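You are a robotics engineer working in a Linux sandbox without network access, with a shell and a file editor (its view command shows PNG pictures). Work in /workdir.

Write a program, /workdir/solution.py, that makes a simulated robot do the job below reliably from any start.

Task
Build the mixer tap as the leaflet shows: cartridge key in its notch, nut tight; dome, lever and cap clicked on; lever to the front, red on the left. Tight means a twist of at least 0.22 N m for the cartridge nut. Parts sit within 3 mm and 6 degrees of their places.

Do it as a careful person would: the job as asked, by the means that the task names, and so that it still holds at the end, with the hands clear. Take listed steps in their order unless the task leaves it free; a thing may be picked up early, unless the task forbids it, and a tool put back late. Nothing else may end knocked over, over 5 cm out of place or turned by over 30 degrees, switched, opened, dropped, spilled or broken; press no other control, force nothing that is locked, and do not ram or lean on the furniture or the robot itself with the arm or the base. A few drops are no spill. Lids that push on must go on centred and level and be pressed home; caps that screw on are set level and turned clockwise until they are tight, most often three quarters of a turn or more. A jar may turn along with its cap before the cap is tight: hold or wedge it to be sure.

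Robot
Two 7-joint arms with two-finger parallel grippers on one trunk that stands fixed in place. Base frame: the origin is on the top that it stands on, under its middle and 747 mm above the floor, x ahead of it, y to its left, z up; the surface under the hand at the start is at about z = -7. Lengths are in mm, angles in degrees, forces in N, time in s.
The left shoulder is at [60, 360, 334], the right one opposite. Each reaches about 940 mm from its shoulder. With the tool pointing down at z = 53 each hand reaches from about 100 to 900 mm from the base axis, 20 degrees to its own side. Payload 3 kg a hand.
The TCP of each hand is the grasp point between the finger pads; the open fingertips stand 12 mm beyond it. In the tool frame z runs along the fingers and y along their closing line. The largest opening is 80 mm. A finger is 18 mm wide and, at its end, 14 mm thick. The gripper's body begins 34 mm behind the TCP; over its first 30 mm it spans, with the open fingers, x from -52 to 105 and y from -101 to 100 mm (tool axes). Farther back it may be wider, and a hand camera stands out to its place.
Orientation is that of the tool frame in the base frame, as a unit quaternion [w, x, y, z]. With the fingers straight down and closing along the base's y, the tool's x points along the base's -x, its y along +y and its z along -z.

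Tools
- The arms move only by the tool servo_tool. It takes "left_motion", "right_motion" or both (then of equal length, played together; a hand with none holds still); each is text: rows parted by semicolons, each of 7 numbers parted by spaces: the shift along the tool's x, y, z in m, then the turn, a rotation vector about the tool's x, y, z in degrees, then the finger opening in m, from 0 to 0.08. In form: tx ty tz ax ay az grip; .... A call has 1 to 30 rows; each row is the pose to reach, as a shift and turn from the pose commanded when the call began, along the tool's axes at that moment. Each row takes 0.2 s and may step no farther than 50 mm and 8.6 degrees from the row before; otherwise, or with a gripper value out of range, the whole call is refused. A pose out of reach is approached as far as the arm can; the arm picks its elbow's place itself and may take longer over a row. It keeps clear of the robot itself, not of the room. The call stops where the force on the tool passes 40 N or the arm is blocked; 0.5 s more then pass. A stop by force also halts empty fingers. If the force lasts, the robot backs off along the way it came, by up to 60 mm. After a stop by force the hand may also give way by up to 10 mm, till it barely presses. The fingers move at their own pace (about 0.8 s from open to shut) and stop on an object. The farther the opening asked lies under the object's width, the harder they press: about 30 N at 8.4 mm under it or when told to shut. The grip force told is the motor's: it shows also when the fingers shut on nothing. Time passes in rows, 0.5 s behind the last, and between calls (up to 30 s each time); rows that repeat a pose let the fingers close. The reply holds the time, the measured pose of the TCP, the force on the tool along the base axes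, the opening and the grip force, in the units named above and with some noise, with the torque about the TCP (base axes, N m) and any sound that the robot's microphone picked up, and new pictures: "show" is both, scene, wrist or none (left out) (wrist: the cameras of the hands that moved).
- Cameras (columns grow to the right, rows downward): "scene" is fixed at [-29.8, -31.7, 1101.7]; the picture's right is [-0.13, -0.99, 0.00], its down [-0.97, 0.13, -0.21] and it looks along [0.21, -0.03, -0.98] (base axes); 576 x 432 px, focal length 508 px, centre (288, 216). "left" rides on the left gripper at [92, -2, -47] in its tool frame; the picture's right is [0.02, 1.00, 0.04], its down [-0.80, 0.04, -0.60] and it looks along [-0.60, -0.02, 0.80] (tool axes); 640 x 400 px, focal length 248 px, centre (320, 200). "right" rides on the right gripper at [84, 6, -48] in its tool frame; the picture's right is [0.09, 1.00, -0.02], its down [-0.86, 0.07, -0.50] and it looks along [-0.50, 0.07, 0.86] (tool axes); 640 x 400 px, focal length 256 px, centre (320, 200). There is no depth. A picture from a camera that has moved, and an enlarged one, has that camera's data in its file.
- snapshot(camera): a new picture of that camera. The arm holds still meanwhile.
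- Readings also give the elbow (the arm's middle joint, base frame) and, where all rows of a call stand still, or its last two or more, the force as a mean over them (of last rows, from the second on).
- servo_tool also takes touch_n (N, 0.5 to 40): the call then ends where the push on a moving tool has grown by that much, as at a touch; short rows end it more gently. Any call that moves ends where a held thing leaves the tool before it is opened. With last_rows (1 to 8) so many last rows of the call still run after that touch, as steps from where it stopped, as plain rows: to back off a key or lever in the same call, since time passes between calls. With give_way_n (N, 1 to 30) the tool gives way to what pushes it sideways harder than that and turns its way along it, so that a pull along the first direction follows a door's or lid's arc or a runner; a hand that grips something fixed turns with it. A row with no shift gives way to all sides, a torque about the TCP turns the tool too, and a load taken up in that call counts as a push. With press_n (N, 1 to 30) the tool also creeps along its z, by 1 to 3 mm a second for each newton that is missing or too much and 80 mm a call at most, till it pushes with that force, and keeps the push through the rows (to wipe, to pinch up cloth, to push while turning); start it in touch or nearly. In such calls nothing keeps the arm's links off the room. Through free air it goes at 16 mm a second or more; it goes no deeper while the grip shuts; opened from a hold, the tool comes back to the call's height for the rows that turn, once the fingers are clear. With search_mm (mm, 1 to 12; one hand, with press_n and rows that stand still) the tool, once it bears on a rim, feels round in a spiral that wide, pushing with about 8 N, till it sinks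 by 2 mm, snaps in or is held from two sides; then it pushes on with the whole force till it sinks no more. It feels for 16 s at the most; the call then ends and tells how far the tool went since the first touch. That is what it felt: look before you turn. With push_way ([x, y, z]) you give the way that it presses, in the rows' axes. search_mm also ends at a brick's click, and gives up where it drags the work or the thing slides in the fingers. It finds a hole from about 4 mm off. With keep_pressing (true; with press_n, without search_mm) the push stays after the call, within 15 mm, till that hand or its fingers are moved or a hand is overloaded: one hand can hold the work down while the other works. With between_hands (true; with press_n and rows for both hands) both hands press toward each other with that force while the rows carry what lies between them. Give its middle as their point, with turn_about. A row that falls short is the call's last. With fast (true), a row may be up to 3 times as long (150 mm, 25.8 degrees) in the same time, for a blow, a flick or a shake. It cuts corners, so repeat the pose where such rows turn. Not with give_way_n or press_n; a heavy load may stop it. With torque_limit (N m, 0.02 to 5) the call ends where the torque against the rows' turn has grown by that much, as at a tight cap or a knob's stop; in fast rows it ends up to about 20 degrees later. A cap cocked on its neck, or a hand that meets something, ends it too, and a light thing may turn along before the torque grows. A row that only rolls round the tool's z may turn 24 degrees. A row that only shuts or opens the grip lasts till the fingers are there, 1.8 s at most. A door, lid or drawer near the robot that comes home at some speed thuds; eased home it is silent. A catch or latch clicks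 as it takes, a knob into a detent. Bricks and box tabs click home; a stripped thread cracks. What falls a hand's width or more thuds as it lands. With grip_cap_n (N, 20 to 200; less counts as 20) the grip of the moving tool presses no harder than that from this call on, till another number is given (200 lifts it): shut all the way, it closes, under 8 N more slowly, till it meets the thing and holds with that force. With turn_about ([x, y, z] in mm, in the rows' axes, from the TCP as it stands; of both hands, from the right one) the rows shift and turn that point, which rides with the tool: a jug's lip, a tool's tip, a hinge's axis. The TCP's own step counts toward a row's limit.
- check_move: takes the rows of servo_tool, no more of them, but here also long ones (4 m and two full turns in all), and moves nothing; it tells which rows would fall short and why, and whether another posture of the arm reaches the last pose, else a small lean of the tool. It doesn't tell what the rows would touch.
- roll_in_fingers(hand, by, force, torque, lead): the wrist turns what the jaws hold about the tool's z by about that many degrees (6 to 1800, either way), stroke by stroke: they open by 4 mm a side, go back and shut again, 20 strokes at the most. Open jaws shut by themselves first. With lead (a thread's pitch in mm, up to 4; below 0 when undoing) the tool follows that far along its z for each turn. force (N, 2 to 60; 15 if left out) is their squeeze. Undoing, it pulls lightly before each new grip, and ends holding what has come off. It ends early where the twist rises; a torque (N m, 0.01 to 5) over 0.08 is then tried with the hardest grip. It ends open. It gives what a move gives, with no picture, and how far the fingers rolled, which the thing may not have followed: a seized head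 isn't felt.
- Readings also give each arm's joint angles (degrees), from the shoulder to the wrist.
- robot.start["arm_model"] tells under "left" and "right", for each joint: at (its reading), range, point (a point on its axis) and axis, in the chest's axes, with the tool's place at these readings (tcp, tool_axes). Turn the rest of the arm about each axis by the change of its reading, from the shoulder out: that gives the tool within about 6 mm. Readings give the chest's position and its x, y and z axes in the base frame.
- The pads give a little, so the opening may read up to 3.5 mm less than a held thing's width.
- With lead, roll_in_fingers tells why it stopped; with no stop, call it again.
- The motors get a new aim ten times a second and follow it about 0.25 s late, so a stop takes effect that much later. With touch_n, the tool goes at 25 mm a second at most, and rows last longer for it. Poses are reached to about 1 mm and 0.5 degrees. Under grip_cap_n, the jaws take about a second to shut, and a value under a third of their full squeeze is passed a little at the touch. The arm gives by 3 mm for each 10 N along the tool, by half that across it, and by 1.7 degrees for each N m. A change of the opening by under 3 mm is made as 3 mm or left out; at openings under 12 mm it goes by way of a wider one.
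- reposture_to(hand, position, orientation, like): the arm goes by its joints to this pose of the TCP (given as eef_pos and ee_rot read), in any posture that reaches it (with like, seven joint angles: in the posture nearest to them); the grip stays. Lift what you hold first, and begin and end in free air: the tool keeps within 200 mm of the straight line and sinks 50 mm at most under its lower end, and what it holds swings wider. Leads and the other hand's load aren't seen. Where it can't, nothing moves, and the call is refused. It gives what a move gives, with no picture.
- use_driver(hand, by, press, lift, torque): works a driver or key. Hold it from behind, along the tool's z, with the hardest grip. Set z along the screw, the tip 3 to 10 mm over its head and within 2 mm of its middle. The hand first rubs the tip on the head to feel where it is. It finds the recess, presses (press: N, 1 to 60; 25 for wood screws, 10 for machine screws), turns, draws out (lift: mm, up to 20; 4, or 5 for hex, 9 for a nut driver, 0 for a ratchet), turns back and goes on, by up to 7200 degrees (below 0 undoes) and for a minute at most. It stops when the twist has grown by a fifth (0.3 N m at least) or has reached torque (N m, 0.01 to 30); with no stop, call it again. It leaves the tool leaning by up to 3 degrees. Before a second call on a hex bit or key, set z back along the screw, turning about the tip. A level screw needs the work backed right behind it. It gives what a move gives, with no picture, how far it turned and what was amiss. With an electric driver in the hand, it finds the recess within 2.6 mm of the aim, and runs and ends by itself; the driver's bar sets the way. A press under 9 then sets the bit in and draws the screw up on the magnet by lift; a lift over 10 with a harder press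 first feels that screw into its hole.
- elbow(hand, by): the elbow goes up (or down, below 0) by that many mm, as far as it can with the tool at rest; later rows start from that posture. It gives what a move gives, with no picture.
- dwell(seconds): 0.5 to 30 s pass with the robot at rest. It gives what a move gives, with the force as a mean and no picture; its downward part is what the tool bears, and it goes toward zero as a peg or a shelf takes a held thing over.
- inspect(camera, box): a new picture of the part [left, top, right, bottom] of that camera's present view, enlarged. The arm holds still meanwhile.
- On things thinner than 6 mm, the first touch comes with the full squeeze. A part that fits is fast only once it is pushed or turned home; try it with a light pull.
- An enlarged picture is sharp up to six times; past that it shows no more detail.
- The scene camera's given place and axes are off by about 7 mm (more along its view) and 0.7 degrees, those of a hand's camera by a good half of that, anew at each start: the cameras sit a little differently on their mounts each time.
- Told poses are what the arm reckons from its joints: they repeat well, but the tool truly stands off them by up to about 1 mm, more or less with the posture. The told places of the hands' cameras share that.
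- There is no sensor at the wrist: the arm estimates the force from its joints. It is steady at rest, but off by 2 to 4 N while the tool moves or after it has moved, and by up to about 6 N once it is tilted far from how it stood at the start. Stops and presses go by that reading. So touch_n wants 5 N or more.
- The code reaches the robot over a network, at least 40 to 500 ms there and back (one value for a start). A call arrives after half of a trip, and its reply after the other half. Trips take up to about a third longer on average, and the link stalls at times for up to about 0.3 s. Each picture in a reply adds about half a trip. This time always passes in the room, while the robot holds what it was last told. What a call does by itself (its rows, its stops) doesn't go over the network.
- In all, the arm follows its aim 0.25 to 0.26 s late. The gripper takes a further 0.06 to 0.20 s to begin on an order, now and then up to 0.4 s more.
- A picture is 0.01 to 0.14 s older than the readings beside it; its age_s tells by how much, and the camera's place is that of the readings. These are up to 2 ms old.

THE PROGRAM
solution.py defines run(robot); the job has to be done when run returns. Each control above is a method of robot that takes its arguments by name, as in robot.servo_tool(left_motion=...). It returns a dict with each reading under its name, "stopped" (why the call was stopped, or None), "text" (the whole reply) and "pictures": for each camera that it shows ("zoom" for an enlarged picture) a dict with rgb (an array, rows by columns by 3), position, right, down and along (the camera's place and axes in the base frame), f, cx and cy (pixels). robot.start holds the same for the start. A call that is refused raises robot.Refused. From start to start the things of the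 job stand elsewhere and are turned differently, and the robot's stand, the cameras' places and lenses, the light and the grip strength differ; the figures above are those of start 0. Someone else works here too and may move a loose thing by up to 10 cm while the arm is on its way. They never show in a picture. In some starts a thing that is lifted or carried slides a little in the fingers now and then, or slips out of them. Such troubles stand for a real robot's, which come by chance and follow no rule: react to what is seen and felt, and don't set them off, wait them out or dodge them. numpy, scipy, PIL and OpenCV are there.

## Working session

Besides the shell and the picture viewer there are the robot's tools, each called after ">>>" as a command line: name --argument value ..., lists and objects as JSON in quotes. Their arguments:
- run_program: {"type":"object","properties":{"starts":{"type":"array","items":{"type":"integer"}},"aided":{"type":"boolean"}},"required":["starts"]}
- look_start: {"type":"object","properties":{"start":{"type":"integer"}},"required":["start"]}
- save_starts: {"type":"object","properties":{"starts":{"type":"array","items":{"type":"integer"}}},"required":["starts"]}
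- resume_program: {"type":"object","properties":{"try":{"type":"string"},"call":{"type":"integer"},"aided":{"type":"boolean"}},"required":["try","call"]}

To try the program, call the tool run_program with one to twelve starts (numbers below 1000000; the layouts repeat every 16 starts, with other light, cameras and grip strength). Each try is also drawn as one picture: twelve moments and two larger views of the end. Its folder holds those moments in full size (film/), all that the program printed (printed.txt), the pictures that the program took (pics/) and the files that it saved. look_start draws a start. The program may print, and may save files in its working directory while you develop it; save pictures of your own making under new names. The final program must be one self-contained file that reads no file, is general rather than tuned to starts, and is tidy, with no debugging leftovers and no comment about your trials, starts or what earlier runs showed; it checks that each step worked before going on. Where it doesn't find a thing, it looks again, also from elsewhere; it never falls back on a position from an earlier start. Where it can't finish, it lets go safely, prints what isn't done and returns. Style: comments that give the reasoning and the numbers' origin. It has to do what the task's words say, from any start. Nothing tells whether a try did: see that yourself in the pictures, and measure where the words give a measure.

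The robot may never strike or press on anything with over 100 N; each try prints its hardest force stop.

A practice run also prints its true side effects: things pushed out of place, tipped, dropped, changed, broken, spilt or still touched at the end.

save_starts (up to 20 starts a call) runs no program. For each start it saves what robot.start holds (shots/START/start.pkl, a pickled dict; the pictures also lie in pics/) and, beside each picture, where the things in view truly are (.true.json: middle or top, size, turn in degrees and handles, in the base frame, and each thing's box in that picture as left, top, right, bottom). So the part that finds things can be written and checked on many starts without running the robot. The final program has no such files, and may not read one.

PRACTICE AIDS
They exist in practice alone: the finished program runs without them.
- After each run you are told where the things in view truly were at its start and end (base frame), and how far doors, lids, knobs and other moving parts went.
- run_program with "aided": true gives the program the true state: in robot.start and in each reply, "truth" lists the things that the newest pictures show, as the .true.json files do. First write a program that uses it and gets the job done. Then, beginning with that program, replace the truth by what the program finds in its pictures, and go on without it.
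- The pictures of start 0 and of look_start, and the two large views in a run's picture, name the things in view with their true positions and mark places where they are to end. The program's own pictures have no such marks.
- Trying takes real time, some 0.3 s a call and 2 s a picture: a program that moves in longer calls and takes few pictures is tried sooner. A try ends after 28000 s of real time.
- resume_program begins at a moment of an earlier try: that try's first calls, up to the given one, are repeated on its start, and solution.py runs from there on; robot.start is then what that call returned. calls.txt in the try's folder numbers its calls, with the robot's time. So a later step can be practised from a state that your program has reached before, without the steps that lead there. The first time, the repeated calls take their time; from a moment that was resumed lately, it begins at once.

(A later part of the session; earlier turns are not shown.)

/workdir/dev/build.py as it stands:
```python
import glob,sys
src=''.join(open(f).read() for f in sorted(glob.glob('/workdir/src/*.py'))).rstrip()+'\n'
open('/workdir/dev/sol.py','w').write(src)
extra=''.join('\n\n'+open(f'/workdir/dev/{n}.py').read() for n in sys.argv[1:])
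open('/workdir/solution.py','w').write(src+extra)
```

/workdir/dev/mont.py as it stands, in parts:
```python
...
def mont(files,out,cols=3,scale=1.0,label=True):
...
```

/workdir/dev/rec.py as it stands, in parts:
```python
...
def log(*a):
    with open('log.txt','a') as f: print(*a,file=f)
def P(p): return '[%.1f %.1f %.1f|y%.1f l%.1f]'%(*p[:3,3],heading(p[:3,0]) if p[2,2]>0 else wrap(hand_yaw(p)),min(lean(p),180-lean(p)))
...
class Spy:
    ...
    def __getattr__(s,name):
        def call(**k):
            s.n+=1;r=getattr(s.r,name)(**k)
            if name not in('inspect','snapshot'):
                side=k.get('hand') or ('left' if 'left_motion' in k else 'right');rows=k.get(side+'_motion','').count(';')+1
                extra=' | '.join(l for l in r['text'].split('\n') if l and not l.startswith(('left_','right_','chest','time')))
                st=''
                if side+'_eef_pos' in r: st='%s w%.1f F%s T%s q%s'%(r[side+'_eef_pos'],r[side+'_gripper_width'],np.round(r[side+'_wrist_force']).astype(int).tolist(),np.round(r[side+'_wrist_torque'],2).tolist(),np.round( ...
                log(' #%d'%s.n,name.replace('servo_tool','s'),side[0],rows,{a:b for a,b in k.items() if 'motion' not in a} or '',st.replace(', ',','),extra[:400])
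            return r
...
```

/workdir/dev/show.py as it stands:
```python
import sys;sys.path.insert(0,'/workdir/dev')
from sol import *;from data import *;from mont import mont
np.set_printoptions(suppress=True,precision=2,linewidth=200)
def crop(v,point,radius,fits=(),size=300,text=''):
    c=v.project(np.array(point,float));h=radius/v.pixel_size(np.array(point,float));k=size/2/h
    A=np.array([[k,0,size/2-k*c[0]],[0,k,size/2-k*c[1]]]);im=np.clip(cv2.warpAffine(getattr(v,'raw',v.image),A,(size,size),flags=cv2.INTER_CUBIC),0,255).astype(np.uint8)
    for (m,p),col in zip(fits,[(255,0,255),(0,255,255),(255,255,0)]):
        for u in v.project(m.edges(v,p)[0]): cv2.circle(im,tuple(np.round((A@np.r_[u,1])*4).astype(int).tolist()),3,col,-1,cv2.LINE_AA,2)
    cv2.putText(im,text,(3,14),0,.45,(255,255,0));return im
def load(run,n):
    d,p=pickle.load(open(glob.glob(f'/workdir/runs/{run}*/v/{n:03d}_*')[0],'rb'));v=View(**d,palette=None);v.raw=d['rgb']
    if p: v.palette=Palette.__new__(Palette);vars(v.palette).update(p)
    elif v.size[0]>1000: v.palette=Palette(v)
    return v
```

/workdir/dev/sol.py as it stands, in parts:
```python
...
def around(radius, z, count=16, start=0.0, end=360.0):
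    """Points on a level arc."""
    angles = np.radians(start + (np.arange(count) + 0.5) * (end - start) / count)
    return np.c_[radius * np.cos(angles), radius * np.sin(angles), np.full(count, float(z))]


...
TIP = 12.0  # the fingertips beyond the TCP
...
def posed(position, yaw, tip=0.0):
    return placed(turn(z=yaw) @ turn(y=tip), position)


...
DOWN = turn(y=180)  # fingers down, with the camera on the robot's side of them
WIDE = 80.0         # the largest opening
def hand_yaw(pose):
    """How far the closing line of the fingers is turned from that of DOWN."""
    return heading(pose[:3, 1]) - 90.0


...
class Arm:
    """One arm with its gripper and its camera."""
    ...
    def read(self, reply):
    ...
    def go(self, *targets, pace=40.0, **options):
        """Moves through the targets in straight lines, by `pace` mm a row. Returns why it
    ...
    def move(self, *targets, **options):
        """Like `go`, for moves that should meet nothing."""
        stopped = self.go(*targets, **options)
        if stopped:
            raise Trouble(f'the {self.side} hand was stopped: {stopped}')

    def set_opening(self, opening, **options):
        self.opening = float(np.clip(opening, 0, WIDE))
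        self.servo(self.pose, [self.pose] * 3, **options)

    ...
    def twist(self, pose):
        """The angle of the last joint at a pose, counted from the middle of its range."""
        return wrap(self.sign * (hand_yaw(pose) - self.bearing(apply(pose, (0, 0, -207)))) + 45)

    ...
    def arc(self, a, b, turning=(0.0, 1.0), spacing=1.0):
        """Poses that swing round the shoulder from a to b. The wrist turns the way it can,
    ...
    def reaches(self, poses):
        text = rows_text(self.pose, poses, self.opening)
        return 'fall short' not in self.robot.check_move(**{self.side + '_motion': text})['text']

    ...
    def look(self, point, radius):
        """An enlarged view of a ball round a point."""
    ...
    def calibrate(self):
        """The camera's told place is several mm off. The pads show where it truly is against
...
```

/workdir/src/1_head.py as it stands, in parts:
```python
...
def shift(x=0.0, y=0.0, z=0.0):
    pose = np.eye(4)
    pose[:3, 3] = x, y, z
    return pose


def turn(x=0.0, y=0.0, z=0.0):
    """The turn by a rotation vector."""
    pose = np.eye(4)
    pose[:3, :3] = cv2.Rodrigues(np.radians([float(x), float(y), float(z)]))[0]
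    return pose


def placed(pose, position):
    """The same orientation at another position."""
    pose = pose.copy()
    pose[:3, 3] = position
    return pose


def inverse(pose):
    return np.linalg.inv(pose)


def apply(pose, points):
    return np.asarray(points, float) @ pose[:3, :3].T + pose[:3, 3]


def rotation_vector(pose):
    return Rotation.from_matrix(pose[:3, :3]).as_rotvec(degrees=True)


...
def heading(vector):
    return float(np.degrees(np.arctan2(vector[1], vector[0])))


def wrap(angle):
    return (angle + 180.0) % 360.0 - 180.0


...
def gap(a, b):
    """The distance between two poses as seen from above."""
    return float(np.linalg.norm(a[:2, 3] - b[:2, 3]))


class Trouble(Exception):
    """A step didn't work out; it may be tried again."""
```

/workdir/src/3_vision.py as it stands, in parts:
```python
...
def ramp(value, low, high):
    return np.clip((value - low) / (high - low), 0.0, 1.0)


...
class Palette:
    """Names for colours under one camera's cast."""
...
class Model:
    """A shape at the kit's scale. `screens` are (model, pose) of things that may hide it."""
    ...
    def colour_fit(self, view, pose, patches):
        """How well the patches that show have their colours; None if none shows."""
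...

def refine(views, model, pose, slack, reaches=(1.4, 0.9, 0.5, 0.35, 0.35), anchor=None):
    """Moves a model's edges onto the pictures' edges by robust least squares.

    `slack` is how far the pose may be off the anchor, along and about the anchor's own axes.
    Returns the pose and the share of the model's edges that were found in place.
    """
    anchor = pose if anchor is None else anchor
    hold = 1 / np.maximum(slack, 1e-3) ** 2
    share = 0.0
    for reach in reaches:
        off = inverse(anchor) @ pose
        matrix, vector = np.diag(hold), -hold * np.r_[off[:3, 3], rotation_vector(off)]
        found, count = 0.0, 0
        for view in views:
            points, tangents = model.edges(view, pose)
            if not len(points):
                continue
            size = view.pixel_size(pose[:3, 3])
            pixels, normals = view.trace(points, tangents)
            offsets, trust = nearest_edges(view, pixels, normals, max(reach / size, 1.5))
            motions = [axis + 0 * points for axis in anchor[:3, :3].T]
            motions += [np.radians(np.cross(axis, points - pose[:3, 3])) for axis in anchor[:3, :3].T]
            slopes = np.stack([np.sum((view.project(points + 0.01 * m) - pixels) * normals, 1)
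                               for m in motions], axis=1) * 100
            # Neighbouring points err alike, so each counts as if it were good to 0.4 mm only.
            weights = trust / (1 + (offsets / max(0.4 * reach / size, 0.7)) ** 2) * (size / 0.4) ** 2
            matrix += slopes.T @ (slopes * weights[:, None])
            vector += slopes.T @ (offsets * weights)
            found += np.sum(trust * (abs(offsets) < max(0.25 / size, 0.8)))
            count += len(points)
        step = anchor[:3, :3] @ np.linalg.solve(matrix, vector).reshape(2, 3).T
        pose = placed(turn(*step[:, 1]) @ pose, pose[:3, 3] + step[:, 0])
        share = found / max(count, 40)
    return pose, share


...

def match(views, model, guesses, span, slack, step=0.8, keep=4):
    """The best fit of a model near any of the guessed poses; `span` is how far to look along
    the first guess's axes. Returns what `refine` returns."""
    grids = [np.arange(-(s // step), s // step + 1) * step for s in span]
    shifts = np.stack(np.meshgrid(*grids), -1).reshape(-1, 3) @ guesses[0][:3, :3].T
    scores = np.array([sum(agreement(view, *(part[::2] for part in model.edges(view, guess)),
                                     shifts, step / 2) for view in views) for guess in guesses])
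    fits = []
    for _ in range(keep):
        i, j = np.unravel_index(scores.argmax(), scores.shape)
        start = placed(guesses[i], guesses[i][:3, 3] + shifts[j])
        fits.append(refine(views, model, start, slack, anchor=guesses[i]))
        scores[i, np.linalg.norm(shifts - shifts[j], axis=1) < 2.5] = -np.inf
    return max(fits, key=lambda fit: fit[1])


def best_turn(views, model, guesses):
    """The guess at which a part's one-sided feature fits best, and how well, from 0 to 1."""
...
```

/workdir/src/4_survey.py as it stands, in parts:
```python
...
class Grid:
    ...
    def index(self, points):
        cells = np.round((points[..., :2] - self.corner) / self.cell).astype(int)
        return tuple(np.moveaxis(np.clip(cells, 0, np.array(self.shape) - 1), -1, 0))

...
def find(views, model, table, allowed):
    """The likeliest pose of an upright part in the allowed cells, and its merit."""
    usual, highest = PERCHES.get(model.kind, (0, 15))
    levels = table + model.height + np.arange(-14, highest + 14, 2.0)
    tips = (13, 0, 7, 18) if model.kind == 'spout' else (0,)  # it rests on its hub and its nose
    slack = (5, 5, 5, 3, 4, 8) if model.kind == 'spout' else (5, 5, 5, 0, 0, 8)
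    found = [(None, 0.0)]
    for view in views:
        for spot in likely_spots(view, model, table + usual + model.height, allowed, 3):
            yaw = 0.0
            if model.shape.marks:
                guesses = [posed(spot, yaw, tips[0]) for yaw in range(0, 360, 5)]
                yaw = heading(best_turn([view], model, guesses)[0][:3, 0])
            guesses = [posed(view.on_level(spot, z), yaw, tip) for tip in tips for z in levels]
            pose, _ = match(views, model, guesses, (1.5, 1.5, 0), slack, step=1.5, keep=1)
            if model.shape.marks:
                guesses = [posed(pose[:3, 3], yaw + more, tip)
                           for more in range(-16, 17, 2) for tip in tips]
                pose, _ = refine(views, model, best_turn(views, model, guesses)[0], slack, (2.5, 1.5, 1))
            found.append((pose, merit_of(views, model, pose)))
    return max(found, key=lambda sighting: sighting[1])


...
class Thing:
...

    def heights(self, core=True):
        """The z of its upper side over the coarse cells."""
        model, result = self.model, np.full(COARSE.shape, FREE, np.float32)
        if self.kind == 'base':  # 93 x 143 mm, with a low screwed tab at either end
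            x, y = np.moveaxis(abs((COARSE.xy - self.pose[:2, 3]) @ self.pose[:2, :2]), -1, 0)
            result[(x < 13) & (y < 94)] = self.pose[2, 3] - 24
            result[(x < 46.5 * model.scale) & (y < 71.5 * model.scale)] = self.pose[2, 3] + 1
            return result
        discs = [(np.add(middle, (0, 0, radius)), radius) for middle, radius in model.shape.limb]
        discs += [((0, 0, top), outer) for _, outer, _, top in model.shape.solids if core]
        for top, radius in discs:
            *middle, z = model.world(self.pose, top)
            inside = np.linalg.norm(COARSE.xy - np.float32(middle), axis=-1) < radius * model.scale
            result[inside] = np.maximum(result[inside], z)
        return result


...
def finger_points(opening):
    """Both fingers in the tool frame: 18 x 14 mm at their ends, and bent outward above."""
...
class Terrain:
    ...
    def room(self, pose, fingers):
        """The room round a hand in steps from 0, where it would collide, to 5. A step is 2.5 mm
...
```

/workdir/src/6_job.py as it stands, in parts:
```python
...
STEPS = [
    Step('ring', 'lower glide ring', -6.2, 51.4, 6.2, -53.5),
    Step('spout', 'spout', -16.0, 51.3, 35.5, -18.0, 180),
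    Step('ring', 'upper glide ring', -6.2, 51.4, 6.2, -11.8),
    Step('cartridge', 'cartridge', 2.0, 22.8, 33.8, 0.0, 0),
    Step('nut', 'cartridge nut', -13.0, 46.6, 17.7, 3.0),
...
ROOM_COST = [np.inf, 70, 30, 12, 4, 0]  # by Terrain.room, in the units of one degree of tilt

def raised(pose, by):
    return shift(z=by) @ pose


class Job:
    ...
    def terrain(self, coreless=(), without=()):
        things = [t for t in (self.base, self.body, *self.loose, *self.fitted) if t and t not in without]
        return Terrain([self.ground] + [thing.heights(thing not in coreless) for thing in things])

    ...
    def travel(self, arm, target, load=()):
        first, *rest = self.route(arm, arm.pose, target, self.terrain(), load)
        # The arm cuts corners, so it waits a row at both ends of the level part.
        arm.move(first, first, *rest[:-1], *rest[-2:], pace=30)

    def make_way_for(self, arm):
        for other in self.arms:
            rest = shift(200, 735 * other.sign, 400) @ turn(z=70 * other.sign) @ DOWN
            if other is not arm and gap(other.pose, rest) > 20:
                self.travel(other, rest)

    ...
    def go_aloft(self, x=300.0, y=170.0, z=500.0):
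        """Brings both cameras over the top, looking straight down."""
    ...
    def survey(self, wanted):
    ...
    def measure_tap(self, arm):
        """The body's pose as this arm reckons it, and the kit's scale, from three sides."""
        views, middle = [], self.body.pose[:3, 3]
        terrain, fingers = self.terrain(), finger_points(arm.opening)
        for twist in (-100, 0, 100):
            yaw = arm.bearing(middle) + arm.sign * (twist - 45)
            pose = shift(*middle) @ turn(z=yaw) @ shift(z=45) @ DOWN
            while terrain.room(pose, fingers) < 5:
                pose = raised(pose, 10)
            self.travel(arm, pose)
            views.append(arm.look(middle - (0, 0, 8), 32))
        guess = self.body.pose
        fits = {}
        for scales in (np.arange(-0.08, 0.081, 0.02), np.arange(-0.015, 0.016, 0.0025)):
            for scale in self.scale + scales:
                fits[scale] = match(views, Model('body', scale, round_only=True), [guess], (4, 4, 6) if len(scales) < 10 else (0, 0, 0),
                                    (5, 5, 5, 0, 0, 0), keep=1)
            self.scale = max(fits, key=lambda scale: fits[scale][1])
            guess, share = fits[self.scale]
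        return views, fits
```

```bash
cd /workdir && cut -c1-260 runs/014*/log.txt | grep -v view; cat runs/014*/crash.txt
```

```text
 #1 s l 7  [460.0,300.3,400.1] w80.0 F[-1,1,0] T[-0.19,-0.21,0.02] q[4,-28,4,136,2,71,7] left joints allow a turn about the tool's z of: [270.0, -170.0]
 #2 s r 11  [460.0,-299.8,400.4] w80.0 F[1,0,-1] T[-0.17,0.02,-0.05] q[10,-28,-1,136,0,71,9] right joints allow a turn about the tool's z of: [170.0, -270.0]
 #3 s l 12  [342.3,171.4,410.6] w80.0 F[2,-1,-1] T[0.12,0.19,-0.07] q[12,-19,12,125,16,106,21] left joints allow a turn about the tool's z of: [240.0, -100.0]
 #4 s r 12  [346.7,-169.8,404.9] w80.0 F[2,0,2] T[0.0,-0.06,0.1] q[17,-18,7,126,15,105,22] right joints allow a turn about the tool's z of: [100.0, -240.0]
 #5 s l 3  [342.3,171.5,410.5] w14.5 F[2,-1,-1] T[0.12,0.18,-0.08] q[12,-19,11,125,16,106,21] left joints allow a turn about the tool's z of: [240.0, -100.0]
 #7 s l 3  [342.3,171.5,410.5] w80.0 F[2,-1,-1] T[0.12,0.19,-0.08] q[12,-19,11,125,16,106,21] left joints allow a turn about the tool's z of: [240.0, -100.0]
 #10 s r 3  [346.7,-170.0,405.2] w14.5 F[2,0,2] T[-0.02,0.01,0.0] q[17,-18,7,126,15,105,22] right joints allow a turn about the tool's z of: [100.0, -240.0]
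 #12 s r 3  [346.6,-169.9,405.2] w80.0 F[2,0,2] T[-0.04,0.01,0.0] q[17,-18,7,126,15,105,22] right joints allow a turn about the tool's z of: [100.0, -240.0]
base [366.8 7.6 30.8|y5.0 l0.0]
body [365.0 7.4 95.1|y5.0 l0.0]
cartridge [157.3 -160.5 31.8|y62.3 l0.0]
stop [255.6 195.6 23.3|y0.0 l0.0]
cap [281.2 -281.9 8.8|y88.5 l0.0]
lever [426.0 -158.9 25.1|y61.8 l0.0]
ring [253.1 258.9 22.1|y-0.0 l0.0]
ring [247.1 326.0 21.3|y0.0 l0.0]
nut [244.4 40.1 15.8|y-0.0 l0.0]
spout [391.2 252.5 37.5|y-71.9 l13.7]
dome [366.4 -322.9 25.0|y5.9 l0.0]
 #25 s r 20  [351.7,-611.2,401.7] w80.0 F[0,0,-1] T[-0.02,-0.19,-0.1] q[-15,-27,-22,132,-7,83,17] right joints allow a turn about the tool's z of: [110.0, -280.0]
 #26 s r 9  [200.3,-735.8,400.2] w80.0 F[0,0,0] T[0.03,0.0,-0.11] q[-29,-35,-33,136,-19,75,18] right joints allow a turn about the tool's z of: [110.0, -270.0]
 #27 s l 20  [365.7,56.4,226.5] w80.0 F[0,2,1] T[-0.3,-0.16,-0.11] q[34,-11,14,148,-11,42,-84] left joints allow a turn about the tool's z of: [130.0, -210.0]
 #28 s l 9  [365.5,6.5,140.9] w80.0 F[0,2,0] T[-0.17,-0.24,0.14] q[37,6,12,144,-2,30,-143] left joints allow a turn about the tool's z of: [70.0, -260.0]
 #30 s l 17  [365.4,7.7,139.9] w80.0 F[0,0,0] T[0.02,-0.21,0.05] q[43,6,6,144,-2,30,-44] left joints allow a turn about the tool's z of: [170.0, -160.0]
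 #32 s l 17  [365.2,7.8,139.5] w80.0 F[0,1,1] T[-0.05,-0.07,0.1] q[49,6,0,144,0,30,55] left joints allow a turn about the tool's z of: [270.0, -60.0]
left 0.995 [364.9 7.7 94.6|y5.0 l0.0] 0.900:0.35 0.920:0.44 0.940:0.44 0.960:0.51 0.980:0.55 0.985:0.67 0.988:0.71 0.990:0.72 0.993:0.72 0.995:0.72 0.998:0.69 1.000:0.67 1.002:0.63 1.005:0.62 1.008:0.58 1.010:0.55 1.012:0.51 1.015:0.48 1.020:0.50 1.040:0.48 1.
 #34 s l 20  [489.5,239.0,221.1] w80.0 F[0,1,-1] T[-0.2,-0.03,0.06] q[36,-8,-21,146,-4,42,43] left joints allow a turn about the tool's z of: [290.0, -80.0]
 #35 s l 20  [291.2,693.7,373.8] w80.0 F[0,0,0] T[0.09,-0.19,0.19] q[-5,-38,-43,138,-25,73,29] left joints allow a turn about the tool's z of: [270.0, -100.0]
 #36 s l 6  [195.9,734.7,398.2] w80.0 F[1,2,-1] T[-0.07,0.05,0.01] q[-14,-43,-45,136,-29,80,26] left joints allow a turn about the tool's z of: [270.0, -110.0]
 #37 s r 20  [498.9,-405.4,270.3] w80.0 F[0,-1,1] T[-0.06,-0.25,0.09] q[23,-16,-29,143,-10,51,-69] right joints allow a turn about the tool's z of: [190.0, -170.0]
 #38 s r 20  [364.7,8.2,147.9] w80.0 F[1,-1,0] T[0.01,-0.07,-0.06] q[53,7,-3,142,1,32,-146] right joints allow a turn about the tool's z of: [270.0, -60.0]
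 #39 s r 1  [364.9,8.0,140.7] w80.0 F[0,-1,1] T[-0.13,-0.18,-0.07] q[59,8,-8,142,2,31,-147] right joints allow a turn about the tool's z of: [270.0, -60.0]
 #41 s r 17  [364.9,7.6,140.5] w80.0 F[1,-1,0] T[-0.01,-0.09,-0.12] q[64,8,-14,142,4,30,-48] right joints allow a turn about the tool's z of: [170.0, -160.0]
 #43 s r 17  [365.0,7.3,139.8] w80.0 F[0,-1,0] T[-0.15,0.06,-0.07] q[76,8,-25,142,6,31,51] right joints allow a turn about the tool's z of: [70.0, -260.0]
right 1.0 [364.9 7.6 94.2|y5.0 l0.0] 0.915:0.42 0.935:0.38 0.955:0.61 0.975:0.48 0.980:0.57 0.983:0.62 0.985:0.68 0.988:0.80 0.990:0.85 0.993:0.87 0.995:0.87 0.998:0.88 1.000:0.88 1.002:0.87 1.005:0.78 1.008:0.67 1.010:0.55 1.015:0.51 1.035:0.56 1.055:0.37 1.0cat: 'runs/014*/crash.txt': No such file or directory
```

```bash
cd /workdir && sed -i "s/if l and not l.startswith(('left_','right_','chest','time'))/if l and 'joints allow' not in l and not l.startswith(('left_','right_','chest','time'))/" dev/rec.py && ls runs/014*/v && python - <<'E'
import sys;sys.path.insert(0,'dev')
from show import *
ims=[];g=posed((364.9,7.65,94.3),5)
for n in range(9,15):
    v=load('014',n);m=Model('body',.997,round_only=True)
    p,q=match([v],m,[g],(1,1,0),(5,5,0,0,0,0));p2,q2=match([v],m,[g],(1,1,1),(5,5,5,0,0,0))
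    M=Model('body',.997);b,mer=best_turn([v],M,[posed(p[:3,3],y) for y in range(0,360,2)]);b2,_=refine([v],M,b,(1,1,1,0,0,10))
    print(n,round(hand_yaw(v.tool)),p[:3,3],round(q,2),p2[:3,3],round(q2,2),heading(b[:3,0]),round(mer,2),heading(b2[:3,0]));ims.append(crop(v,g[:3,3]-(0,0,5),30,[(M,b2)],450))
mont(ims,'dev/m.png',3)
E
```

```text
001_left_calibrate.pkl
002_left_calibrate.pkl
003_left_calibrate.pkl
004_right_calibrate.pkl
005_right_calibrate.pkl
006_right_calibrate.pkl
007_left_survey.pkl
008_right_survey.pkl
009_left_measure_tap.pkl
010_left_measure_tap.pkl
011_left_measure_tap.pkl
012_right_measure_tap.pkl
013_right_measure_tap.pkl
014_right_measure_tap.pkl
9 -194 [364.59   7.85  94.3 ] 0.92 [364.53   7.86  94.22] 0.92 6.000000000000001 0.04 5.383680921327217
10 -94 [364.84   7.38  94.3 ] 0.92 [364.82   7.19  94.04] 0.93 6.000000000000001 0.27 5.577825510128494
11 6 [365.21   7.11  94.3 ] 0.88 [365.2    7.11  94.3 ] 0.88 6.000000000000001 0.42 5.308774958203183
12 -165 [364.88   7.61  94.3 ] 0.86 [364.67   7.55  94.06] 0.87 6.000000000000001 0.15 5.4414930854209045
13 -265 [364.89   7.42  94.3 ] 0.9 [364.85   7.67  94.01] 0.9 4.0 0.24 5.0680455066827195
14 -5 [364.8    7.66  94.3 ] 0.87 [365.01   7.64  94.04] 0.88 6.000000000000001 0.49 5.434586743539397
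```

View /workdir/dev/m.png

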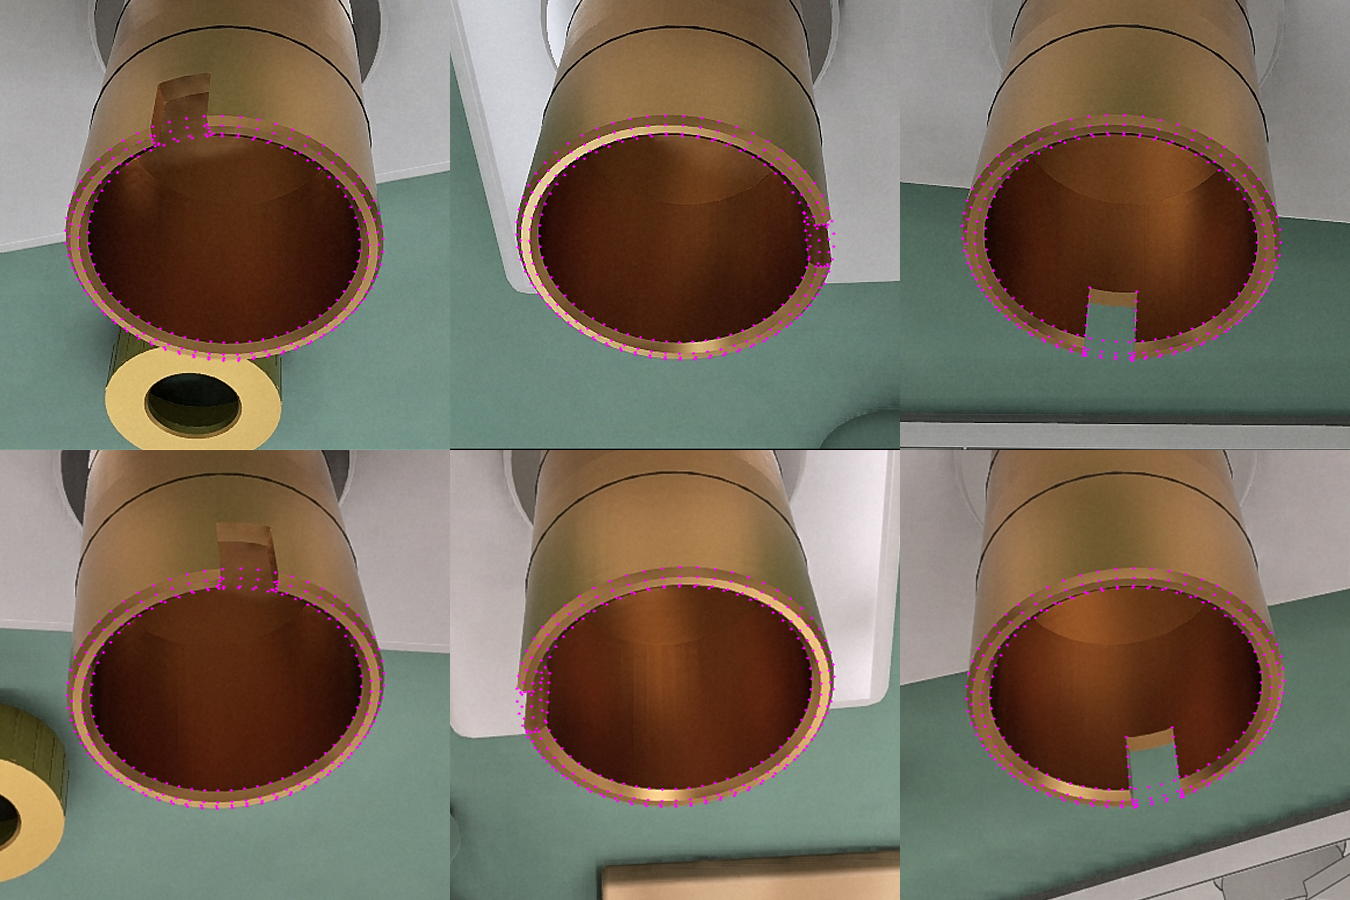

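```bash
cd /workdir && python - <<'E'
s=open('src/3_vision.py').read()
s=s.replace('''def refine(views, model, pose, slack, reaches=(1.4, 0.9, 0.5, 0.35, 0.35), anchor=None):''','''def refine(views, model, pose, slack, reaches=(1.4, 0.9, 0.5, 0.35, 0.35), anchor=None,
           axes=np.eye(3)):''')
s=s.replace("along and about the anchor's own axes.","along and about the given axes.")
s=s.replace('''        off = inverse(anchor) @ pose
        matrix, vector = np.diag(hold), -hold * np.r_[off[:3, 3], rotation_vector(off)]
''','''        off = np.r_[(pose - anchor)[:3, 3] @ axes, rotation_vector(pose @ inverse(anchor)) @ axes]
        matrix, vector = np.diag(hold), -hold * off
''')
s=s.replace("for axis in anchor[:3, :3].T]","for axis in axes.T]").replace("step = anchor[:3, :3] @ np.linalg","step = axes @ np.linalg")
s=s.replace("def match(views, model, guesses, span, slack, step=0.8, keep=4):","def match(views, model, guesses, span, slack, step=0.8, keep=4, axes=np.eye(3)):")
s=s.replace("the first guess's axes. Returns","the axes. Returns").replace("@ guesses[0][:3, :3].T","@ axes.T").replace("slack, anchor=guesses[i]))","slack, anchor=guesses[i], axes=axes))")
open('src/3_vision.py','w').write(s)
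s=open('src/4_survey.py').read()
s=s.replace("(5, 5, 5, 3, 4, 8)","(5, 5, 5, 3, 3, 8)")
s=s.replace('''    def heights(self, core=True):''','''    def underside(self):
        """Points on its lower side, in its own frame."""
        model = self.model
        balls = [around(radius, -radius, 6) + middle for middle, radius in model.shape.limb]
        return np.vstack([around(model.radius, -model.height)] + [model.scale * ball for ball in balls])

    def heights(self, core=True):''')
open('src/4_survey.py','w').write(s)
s=open('src/6_job.py').read()
i=s.index("        guess = self.body.pose\n")
s=s[:i]+'''        if not self.taps:
            self.scale = self.measure_scale(views)
        model = self.model('body', round_only=True)
        pose, share = match(views, model, [self.body.pose], (4, 4, 6), (5, 5, 5, 0, 0, 0))
        if share < 0.4:
            raise Trouble("the tap's rim does not show clearly")
        self.taps[arm] = [refine([view], model, pose, (2, 2, 0, 0, 0, 0))[0][:3, 3] for view in views]
        model = self.model('body')
        pose, _ = best_turn(views, model, [posed(pose[:3, 3], yaw) for yaw in range(0, 360, 2)])
        self.body = Thing(model, refine(views, model, pose, (1, 1, 1, 0, 0, 10))[0])
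        self.table = pose[2, 3] - model.height

    def measure_scale(self, views):
        def fit(scale, guess, span):
            return match(views, Model('body', scale, round_only=True), [guess], span, (5, 5, 5, 0, 0, 0), keep=1)
        rough = {scale: fit(scale, self.body.pose, (4, 4, 6)) for scale in np.arange(0.9, 1.07, 0.015)}
        scale = max(rough, key=lambda scale: rough[scale][1])
        scales = scale + np.linspace(-0.024, 0.024, 17)
        shares = np.array([fit(other, rough[scale][0], (0, 0, 0))[1] for other in scales])
        return float(np.average(scales, weights=ramp(shares, shares.max() - 0.1, shares.max())))

    def seat(self, arm, step, grip, spin):
        """The hand's pose when the part that it holds by this grip is home."""
        pose = shift(*self.body.pose[:3, 3]) @ turn(z=spin) @ grip
        middle = [np.interp(arm.twist(pose), TWISTS, values) for values in np.transpose(self.taps[arm])]
        return raised(shift(*middle) @ turn(z=spin) @ grip, self.scale * step.seat)

    def over(self, step):
        """How far over its seat a part hangs clear of the tap."""
        top = max(t.heights().max() for t in (self.body, *self.fitted) if t.kind != 'spout')
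        return top + 18 + self.model(step.kind).height - self.body.pose[2, 3] - self.scale * step.seat

    # ---- Choosing a grip

    def plans(self, step, thing):
        """The ways to take a part and to fit it, the easiest first."""
        fingers = finger_points(self.scale * step.width + PLAY)
        at_part = self.terrain(coreless=[thing])
        at_tap = self.terrain(coreless=[self.body, *self.fitted], without=[thing])
        back = heading((self.body if step.kind == 'cartridge' else self.base).pose[:3, 0])
        over = self.over(step)

        def cost(arm, pose, terrain, lift):
            strain = max(arm.strain(raised(pose, z)) for z in (0, lift / 2, lift))
            return np.inf if strain >= 1 else 40 * strain ** 2 + ROOM_COST[terrain.room(pose, fingers)]

        plans = []
        for arm, tilt in itertools.product(self.arms, TILTS):
            depth = TIP * np.cos(np.radians(tilt)) + 7 * abs(np.sin(np.radians(tilt)))
            level = shift(z=self.scale * step.tips + depth) @ DOWN @ turn(y=tilt)
            yaws = range(0, 360, 10)
            ends = {yaw: self.seat(arm, step, level, back + (step.facing or 0) + yaw) for yaw in yaws}
            end_costs = {yaw: cost(arm, raised(end, self.short(step, level)), at_tap, over) for yaw, end in ends.items()}
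            for yaw in yaws:
                grip = turn(z=yaw) @ level
                start = thing.pose @ grip
                end = min(yaws if step.facing is None else [yaw], key=lambda other: end_costs[other]
                          + 0.01 * abs(arm.twist(ends[other]) - arm.twist(start)))
                total = cost(arm, start, at_part, 110) + end_costs[end] + abs(tilt) + 5 * (tilt != 0)
                total += 0.01 * (gap(arm.pose, start) + abs(arm.twist(start) - arm.twist(arm.pose)))
                if step.kind == 'cartridge':  # the camera must not have the neck before the key
                    total += 40 * ramp(abs(wrap(yaw)), 80, 40)
                if total < np.inf:
                    plans.append(Plan(total, arm, thing, grip, back + (step.facing or 0) + end - yaw))
        return sorted(plans, key=lambda plan: plan.cost)

    def short(self, step, grip):
        """How far over its seat a part is let go, since the palm would meet the body's rim."""
        palm = apply(grip, [(x, 0, -34) for x in (-22, 22)])[:, 2].min()
        return max(5 - palm - self.scale * step.seat, 0)

    def choose(self, step, things):
        """The easiest plan that the arm says it can follow."""
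        plans = sorted((plan for thing in things for plan in self.plans(step, thing)), key=lambda plan: plan.cost)
        refused = []
        for plan in plans:
            arm, start = plan.arm, plan.thing.pose @ plan.grip
            if any(arm is other and np.linalg.norm(rotation_vector(inverse(pose) @ start)) + gap(pose, start) < 12
                   for other, pose in refused):
                continue
            self.make_way_for(arm)
            end = self.seat(arm, step, plan.grip, plan.spin)
            hover, over = raised(start, 110), raised(end, self.over(step))
            if arm.reaches([*arm.arc(arm.pose, hover, spacing=6)[1:], start,
                            *arm.arc(hover, over, spacing=6), raised(end, self.short(step, plan.grip))]):
                return plan
            refused.append((arm, start))
            if len(refused) > 40:
                break
        raise Trouble(f'no hand gets at the {step.name}')

    # ---- Taking a part

    def locate(self, views, thing):
        """Measures a loose part closely."""
        model, pose = thing.model, thing.pose
        if thing.kind == 'spout':
            guesses = [pose @ turn(x, y, z) for x in (-4, 0, 4) for y in (-4, 0, 4) for z in (-2, 0, 2)]
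            pose, share = match(views, model, guesses, (4, 4, 6), (5, 5, 5, 8, 8, 8))
        else:
            guesses = [pose @ turn(x, y) for x in (0, -5, 5) for y in (0, -5, 5)]
            pose, share = match(views, self.model(thing.kind, round_only=True), guesses, (4, 4, 6), (5, 5, 5, 5, 5, 0), keep=6)
            if model.shape.marks:
                pose, merit = best_turn(views, model, [pose @ turn(z=yaw) for yaw in range(0, 360, 2)])
                pose, share = refine(views, model, pose, (2, 2, 2, 2, 2, 20))
        colour = model.colour_fit(views[-1], pose, model.shape.colours + model.shape.marks)
        log('LOCATE', thing.kind, P(thing.pose), '->', P(pose), round(share, 2), colour)
        if share < 0.3:
            raise Trouble(f'the {thing.kind} is not where it was seen')
        thing.pose = pose

    def take(self, step):
        things, views = [thing for thing in self.loose if thing.kind == step.kind], []
        plan = self.choose(step, things)
        for _ in range(3):
            arm, thing = plan.arm, plan.thing
            arm.opening = WIDE
            self.travel(arm, raised(thing.pose @ plan.grip, HOVER))
            views.append(arm.look(*thing.ball(8)))
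            self.locate(views, thing)
            plan = self.choose(step, [thing])
            if plan.arm is arm and np.linalg.norm(rotation_vector(inverse(arm.pose) @ thing.pose @ plan.grip)) < 12:
                break
        else:
            raise Trouble(f'no steady way to take the {step.name}')
        log('PLAN', arm.side, round(plan.cost), P(thing.pose @ plan.grip), round(plan.spin))
        width = self.scale * step.width
        arm.set_opening(width + PLAY)
        near = -self.scale * step.tips + 6
        arm.move(thing.pose @ shift(z=near) @ plan.grip, pace=5, touch_n=8)
        arm.move(thing.pose @ plan.grip, pace=3, touch_n=8)
        arm.set_opening(0)
        if not -4 < arm.width - width < 1.5:
            raise Trouble(f'the fingers did not close on the {step.name}')
        plan.grip = inverse(thing.pose) @ arm.pose
        self.loose.remove(thing)
        self.check_hold(plan)
        arm.move(thing.pose @ shift(z=20) @ plan.grip, pace=4)
        return plan

    def check_hold(self, plan):
        """Measures how the part now sits in the fingers."""
        arm, thing = plan.arm, plan.thing
        thing.pose = arm.pose @ inverse(plan.grip)
        view = arm.look(*thing.ball(8, core=True))
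        guesses = [arm.pose @ turn(y=tip) @ inverse(plan.grip) for tip in (0, -4, 4, -8, 8, -12, 12)]
        pose, share = match([view], thing.model, guesses, (6, 0.8, 6), (4, 0.5, 4, 1, 8, 2), axes=arm.pose[:3, :3], keep=6)
        d = inverse(arm.pose) @ pose @ plan.grip
        log('HOLD', thing.kind, d[:3, 3], rotation_vector(d), round(share, 2))
        if share < 0.3:
            raise Trouble(f'the {thing.kind} does not show in the fingers')
        thing.pose, plan.grip = pose, inverse(pose) @ arm.pose


'''
s=s.replace("for twist in (-100, 0, 100):","for twist in TWISTS:")
s=s.replace('''

def raised(''','''TILTS = (0, -10, 10, -20, 20, -30, 30)  # of the hand, about the fingers' closing line
TWISTS = (-100, 0, 100)  # the wrist's turns from which the body is measured
PLAY = 9.0    # how much wider than a part the fingers open
HOVER = 60.0  # how far over its grip a part is looked at


@dataclass
class Plan:
    cost: float
    arm: Arm
    thing: Thing
    grip: np.ndarray  # the hand's pose in the part's frame
    spin: float       # where the part's x will point on the tap


def raised(''')
open('src/6_job.py','w').write(s)
s=open('src/4_survey.py').read()
s=s.replace('''    def underside(self):''','''    def ball(self, margin, core=False):
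        """The middle and the radius of a ball round it, or round its round core alone."""
        model = self.model
        more = 0 if core else (model.reach - model.radius) / 2
        return apply(self.pose, (more, 0, -model.height / 3)), max(model.radius, model.height * 0.75) + more + margin

    def underside(self):''')
open('src/4_survey.py','w').write(s)
E
cat >> dev/rec.py <<'E'
def dump(job,name):
    r=job.robot;job.robot=None
    for a in job.arms: a.robot=None;a.reply=None
    st={k:v for k,v in vars(job).items() if k not in('arms','taps','loose','fitted','body','base')}
    T=lambda t:(t.kind,t.pose)
    pickle.dump((st,[{k:(vars(v) if k=='palette' else v) for k,v in vars(a).items() if k in('mount','told_mount','palette','opening','focal','frame','shoulder','side','sign')} for a in job.arms],[job.taps.get(a) for a in job.arms],[T(t) for t in job.loose],[T(t) for t in job.fitted],T(job.body),T(job.base),r.n),open(f'state_{name}.pkl','wb'))
    job.robot=r
    for a in job.arms: a.robot=r
    log('STATE',name,'call',r.n)
def undump(robot,path):
    st,arms,taps,loose,fitted,body,base,n=pickle.load(open(path,'rb'));job=Job.__new__(Job);vars(job).update(st);job.robot=Spy(robot);job.robot.n=n;job.arms=[]
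    for d in arms:
        a=Arm.__new__(Arm);vars(a).update(d);a.robot=job.robot;a.palette=Palette.__new__(Palette);vars(a.palette).update(d['palette']);job.arms.append(a)
    r=job.robot.dwell(seconds=.5)
    for a in job.arms: a.read(r)
    T=lambda t:Thing(job.model(t[0]),t[1])
    job.taps=dict(zip(job.arms,taps));job.loose=[T(t) for t in loose];job.fitted=[T(t) for t in fitted];job.body=T(body);job.base=T(base);return job
E
cat > dev/x1.py <<'E'
def put(job,step,plan,extra=6,touch=8):
    arm,thing=plan.arm,plan.thing
    seat=lambda:job.seat(arm,step,plan.grip,plan.spin)
    H=lambda:((arm.pose@inverse(plan.grip))[2,3]-job.taps[arm][0][2])/job.scale
    job.travel(arm,raised(seat(),job.over(step)),[apply(inverse(plan.grip),thing.underside())])
    job.check_hold(plan)
    arm.move(raised(seat(),job.over(step)-8),raised(seat(),job.scale*(step.entry-step.seat)+3),pace=4,touch_n=8)
    sh=job.short(step,plan.grip)
    st=arm.go(raised(seat(),job.scale*(step.entry-step.seat)+2),raised(seat(),sh or -extra),pace=2,touch_n=touch)
    log('PUT',step.kind,st,'H %.2f'%H(),'expected',step.seat+sh,'xy err',(arm.pose-seat())[:2,3])
    job.check_hold(plan);log('H seen %.2f'%H())
def leave(job,step,plan):
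    arm,thing=plan.arm,plan.thing
    arm.set_opening(job.scale*step.width+PLAY)
    thing.pose=job.seat(arm,step,plan.grip,plan.spin)@inverse(plan.grip);job.fitted.append(thing)
    arm.move(placed(arm.pose,(*arm.pose[:2,3],max(t.heights().max() for t in job.fitted+[job.body])+25)),pace=15)
    arm.set_opening(WIDE)
    try: job.locate([arm.look(*thing.ball(12,core=True))],thing)
    except Trouble as e: log(e)
def run(robot):
    job=Job(Spy(robot));job.go_aloft()
    for a in job.arms: a.calibrate()
    job.survey([s.kind for s in STEPS])
    for a in job.arms:
        job.make_way_for(a);job.measure_tap(a);log(job.scale,np.array(job.taps[a]).ravel(),P(job.body.pose))
    for k,step in enumerate(STEPS[:5]):
        dump(job,k);plan=job.take(step);put(job,step,plan)
        if k<4: leave(job,step,plan)
    pickle.dump((plan.arm.side,plan.grip,plan.spin),open('plan.pkl','wb'));dump(job,'nut')
E
python dev/build.py rec x1 guard
```

```text
(no output)
```

>>> run_program --starts '[14]' --aided true

```text
start 14: the program ran to its end; ended at 158 s after 90 calls; force stops 1, the hardest at 57 N; side effects: tap spout is still touched; picture: runs/015_start14/film.png
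truly, at the start (base frame, mm): glide ring middle [247.0, 326.0, 18.0], turned 119.0 degrees; swivel spout middle [405.0, 203.0, 22.0], turned 19.0 degrees; glide ring middle [253.0, 259.0, 19.0], turned -88.0 degrees; mixer cartridge middle [157.0, -159.0, 30.0], turned -28.0 degrees; heat stop ring middle [255.0, 196.0, 20.0], turned 0.0 degrees; cartridge nut middle [244.0, 40.0, 7.0], turned 9.0 degrees; dome cover middle [366.0, -323.0, 11.0], turned 79.0 degrees; mixer lever middle [441.0, -130.0, 14.0], turned 152.0 degrees; red and blue index cap middle [281.0, -281.0, 4.0], turned -91.0 degrees; leaflet middle [615.0, 7.0, 130.0], turned -77.0 degrees; tap parts board middle [295.0, 261.0, 14.0], turned -88.0 degrees; pipe clips carton middle [703.0, -409.0, 34.0], turned -21.0 degrees; tap grease carton middle [628.0, 506.0, 17.0], turned -79.0 degrees
truly, at the end (base frame, mm): glide ring middle [247.0, 325.0, 18.0], turned 119.0 degrees; swivel spout middle [312.0, 15.0, 103.0], turned -96.0 degrees; glide ring middle [365.0, 7.0, 38.0], turned -110.0 degrees; mixer cartridge middle [157.0, -159.0, 30.0], turned -28.0 degrees; heat stop ring middle [256.0, 195.0, 20.0], turned 0.0 degrees; cartridge nut middle [244.0, 40.0, 7.0], turned 9.0 degrees; dome cover middle [366.0, -323.0, 11.0], turned 79.0 degrees; mixer lever middle [441.0, -130.0, 14.0], turned 152.0 degrees; red and blue index cap middle [281.0, -281.0, 4.0], turned -91.0 degrees; leaflet middle [615.0, 7.0, 130.0], turned -77.0 degrees; tap parts board middle [295.0, 260.0, 14.0], turned -88.0 degrees
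CRASH Trouble('the right hand was stopped: stopped in row 5 (right hand): the force on the tool passed its limit at 57 N (the readings are from after the stop); the commanded pose is now the measured one') 858
```

```bash
cd /workdir && grep -v '^   view' runs/015*/log.txt | grep -v '^ #.*\] $' | grep -v 'every row' | cut -c1-330; cat runs/015*/crash.txt
```

```text
0.9966935365197909 [364.82   7.92  94.58 364.58   7.4   94.58 365.02   7.09  94.58] [364.7 7.4 94.6|y4.3 l0.0]
0.9966935365197909 [364.89   7.67  94.09 364.71   7.71  94.09 364.76   7.5   94.09] [364.8 7.6 94.1|y5.3 l0.0]
STATE 0 call 44
LOCATE ring [253.1 258.8 22.1|y-0.0 l0.0] -> [252.7 259.3 21.5|y-0.0 l0.1] 0.98 0.9291515946388245
PLAN right 0 [252.7 259.3 27.3|y50.0 l0.1] -25
HOLD ring [ 1.55 -0.76 -1.  ] [-0.02 -0.07 -0.  ] 0.9
HOLD ring [ 0.01 -0.04  0.03] [-0.04  0.06 -0.  ] 0.67
PUT ring None H -33.61 expected -33.961266650000034 xy err [-1.18 -0.51]
HOLD ring [-0.82 -0.    0.25] [-0.3   5.77  0.1 ] 0.45
H seen -33.54
LOCATE ring [364.7 7.6 40.8|y-24.9 l0.0] -> [365.0 7.4 40.5|y-24.9 l0.8] 0.47 0.15982793271541595
STATE 1 call 64
LOCATE spout [391.2 252.7 36.3|y-73.7 l8.4] -> [391.3 250.8 41.3|y-72.2 l18.5] 0.78 0.5106603503227234
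LOCATE spout [391.3 250.8 41.3|y-72.2 l18.5] -> [391.5 250.6 41.4|y-72.6 l18.6] 0.78 0.6552047729492188
PLAN right 4 [390.3 251.2 37.6|y79.7 l18.6] 185
HOLD spout [0.34 0.13 1.19] [ 0.02 -0.47 -1.46] 0.93
HOLD spout [-3.3   0.02  1.24] [ -0.14 -13.36  -1.17] 0.56
 #82 s r 20 {'touch_n': 8} [363.3,8.6,113.2] w50.2 F[1,0,-1] T[-0.15,-0.06,0.02] q[66,14,-17,138,30,36,52] stopped in row 12 (right hand): the force on the tool changed by as much as was asked; the commanded pose now lies on the row's line, as far along as the tool got
PUT spout stopped in row 12 (right hand): the force on the tool changed by as much as was asked; the commanded pose now lies on the row's line, as far along as the tool got H 20.07 expected -18.0 xy err [ 0.83 -0.13]
HOLD spout [ 4.44 -0.01 -0.38] [ 0.04 -4.31  0.21] 0.74
H seen 21.95
LOCATE spout [364.8 7.5 76.1|y-174.9 l0.0] -> [364.2 5.9 73.3|y-177.1 l6.1] 0.17 0.11020903289318085
the spout is not where it was seen
STATE 2 call 87
 #88 check_move r 9   right hand would fall short: row 4, 5 (row 4: the arm would meet the robot's body; short by 64.0 mm and 0.0 degrees; another posture of the arm reaches the last pose)
 #90 s r 19  [356.6,32.6,119.5] w80.0 F[-3,-4,1] T[-0.08,0.05,-0.14] q[8,19,41,135,0,37,73] stops so far: 1, the hardest at 57 N | stopped in row 5 (right hand): the force on the tool passed its limit at 57 N (the readings are from after the stop); the commanded pose is now the measured one
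Traceback (most recent call last):
  File "solution.py", line 1341, in run
    try: _run(robot)
         ~~~~^^^^^^^
  File "solution.py", line 1333, in run
    dump(job,k);plan=job.take(step);put(job,step,plan)
                     ~~~~~~~~^^^^^^
  File "solution.py", line 1225, in take
    self.travel(arm, raised(thing.pose @ plan.grip, HOVER))
    ~~~~~~~~~~~^^^^^^^^^^^^^^^^^^^^^^^^^^^^^^^^^^^^^^^^^^^^
  File "solution.py", line 1036, in travel
    arm.move(first, first, *rest[:-1], *rest[-2:], pace=30)
    ~~~~~~~~^^^^^^^^^^^^^^^^^^^^^^^^^^^^^^^^^^^^^^^^^^^^^^^
  File "solution.py", line 858, in move
    raise Trouble(f'the {self.side} hand was stopped: {stopped}')
<run_path>.Trouble: the right hand was stopped: stopped in row 5 (right hand): the force on the tool passed its limit at 57 N (the readings are from after the stop); the commanded pose is now the measured one
```

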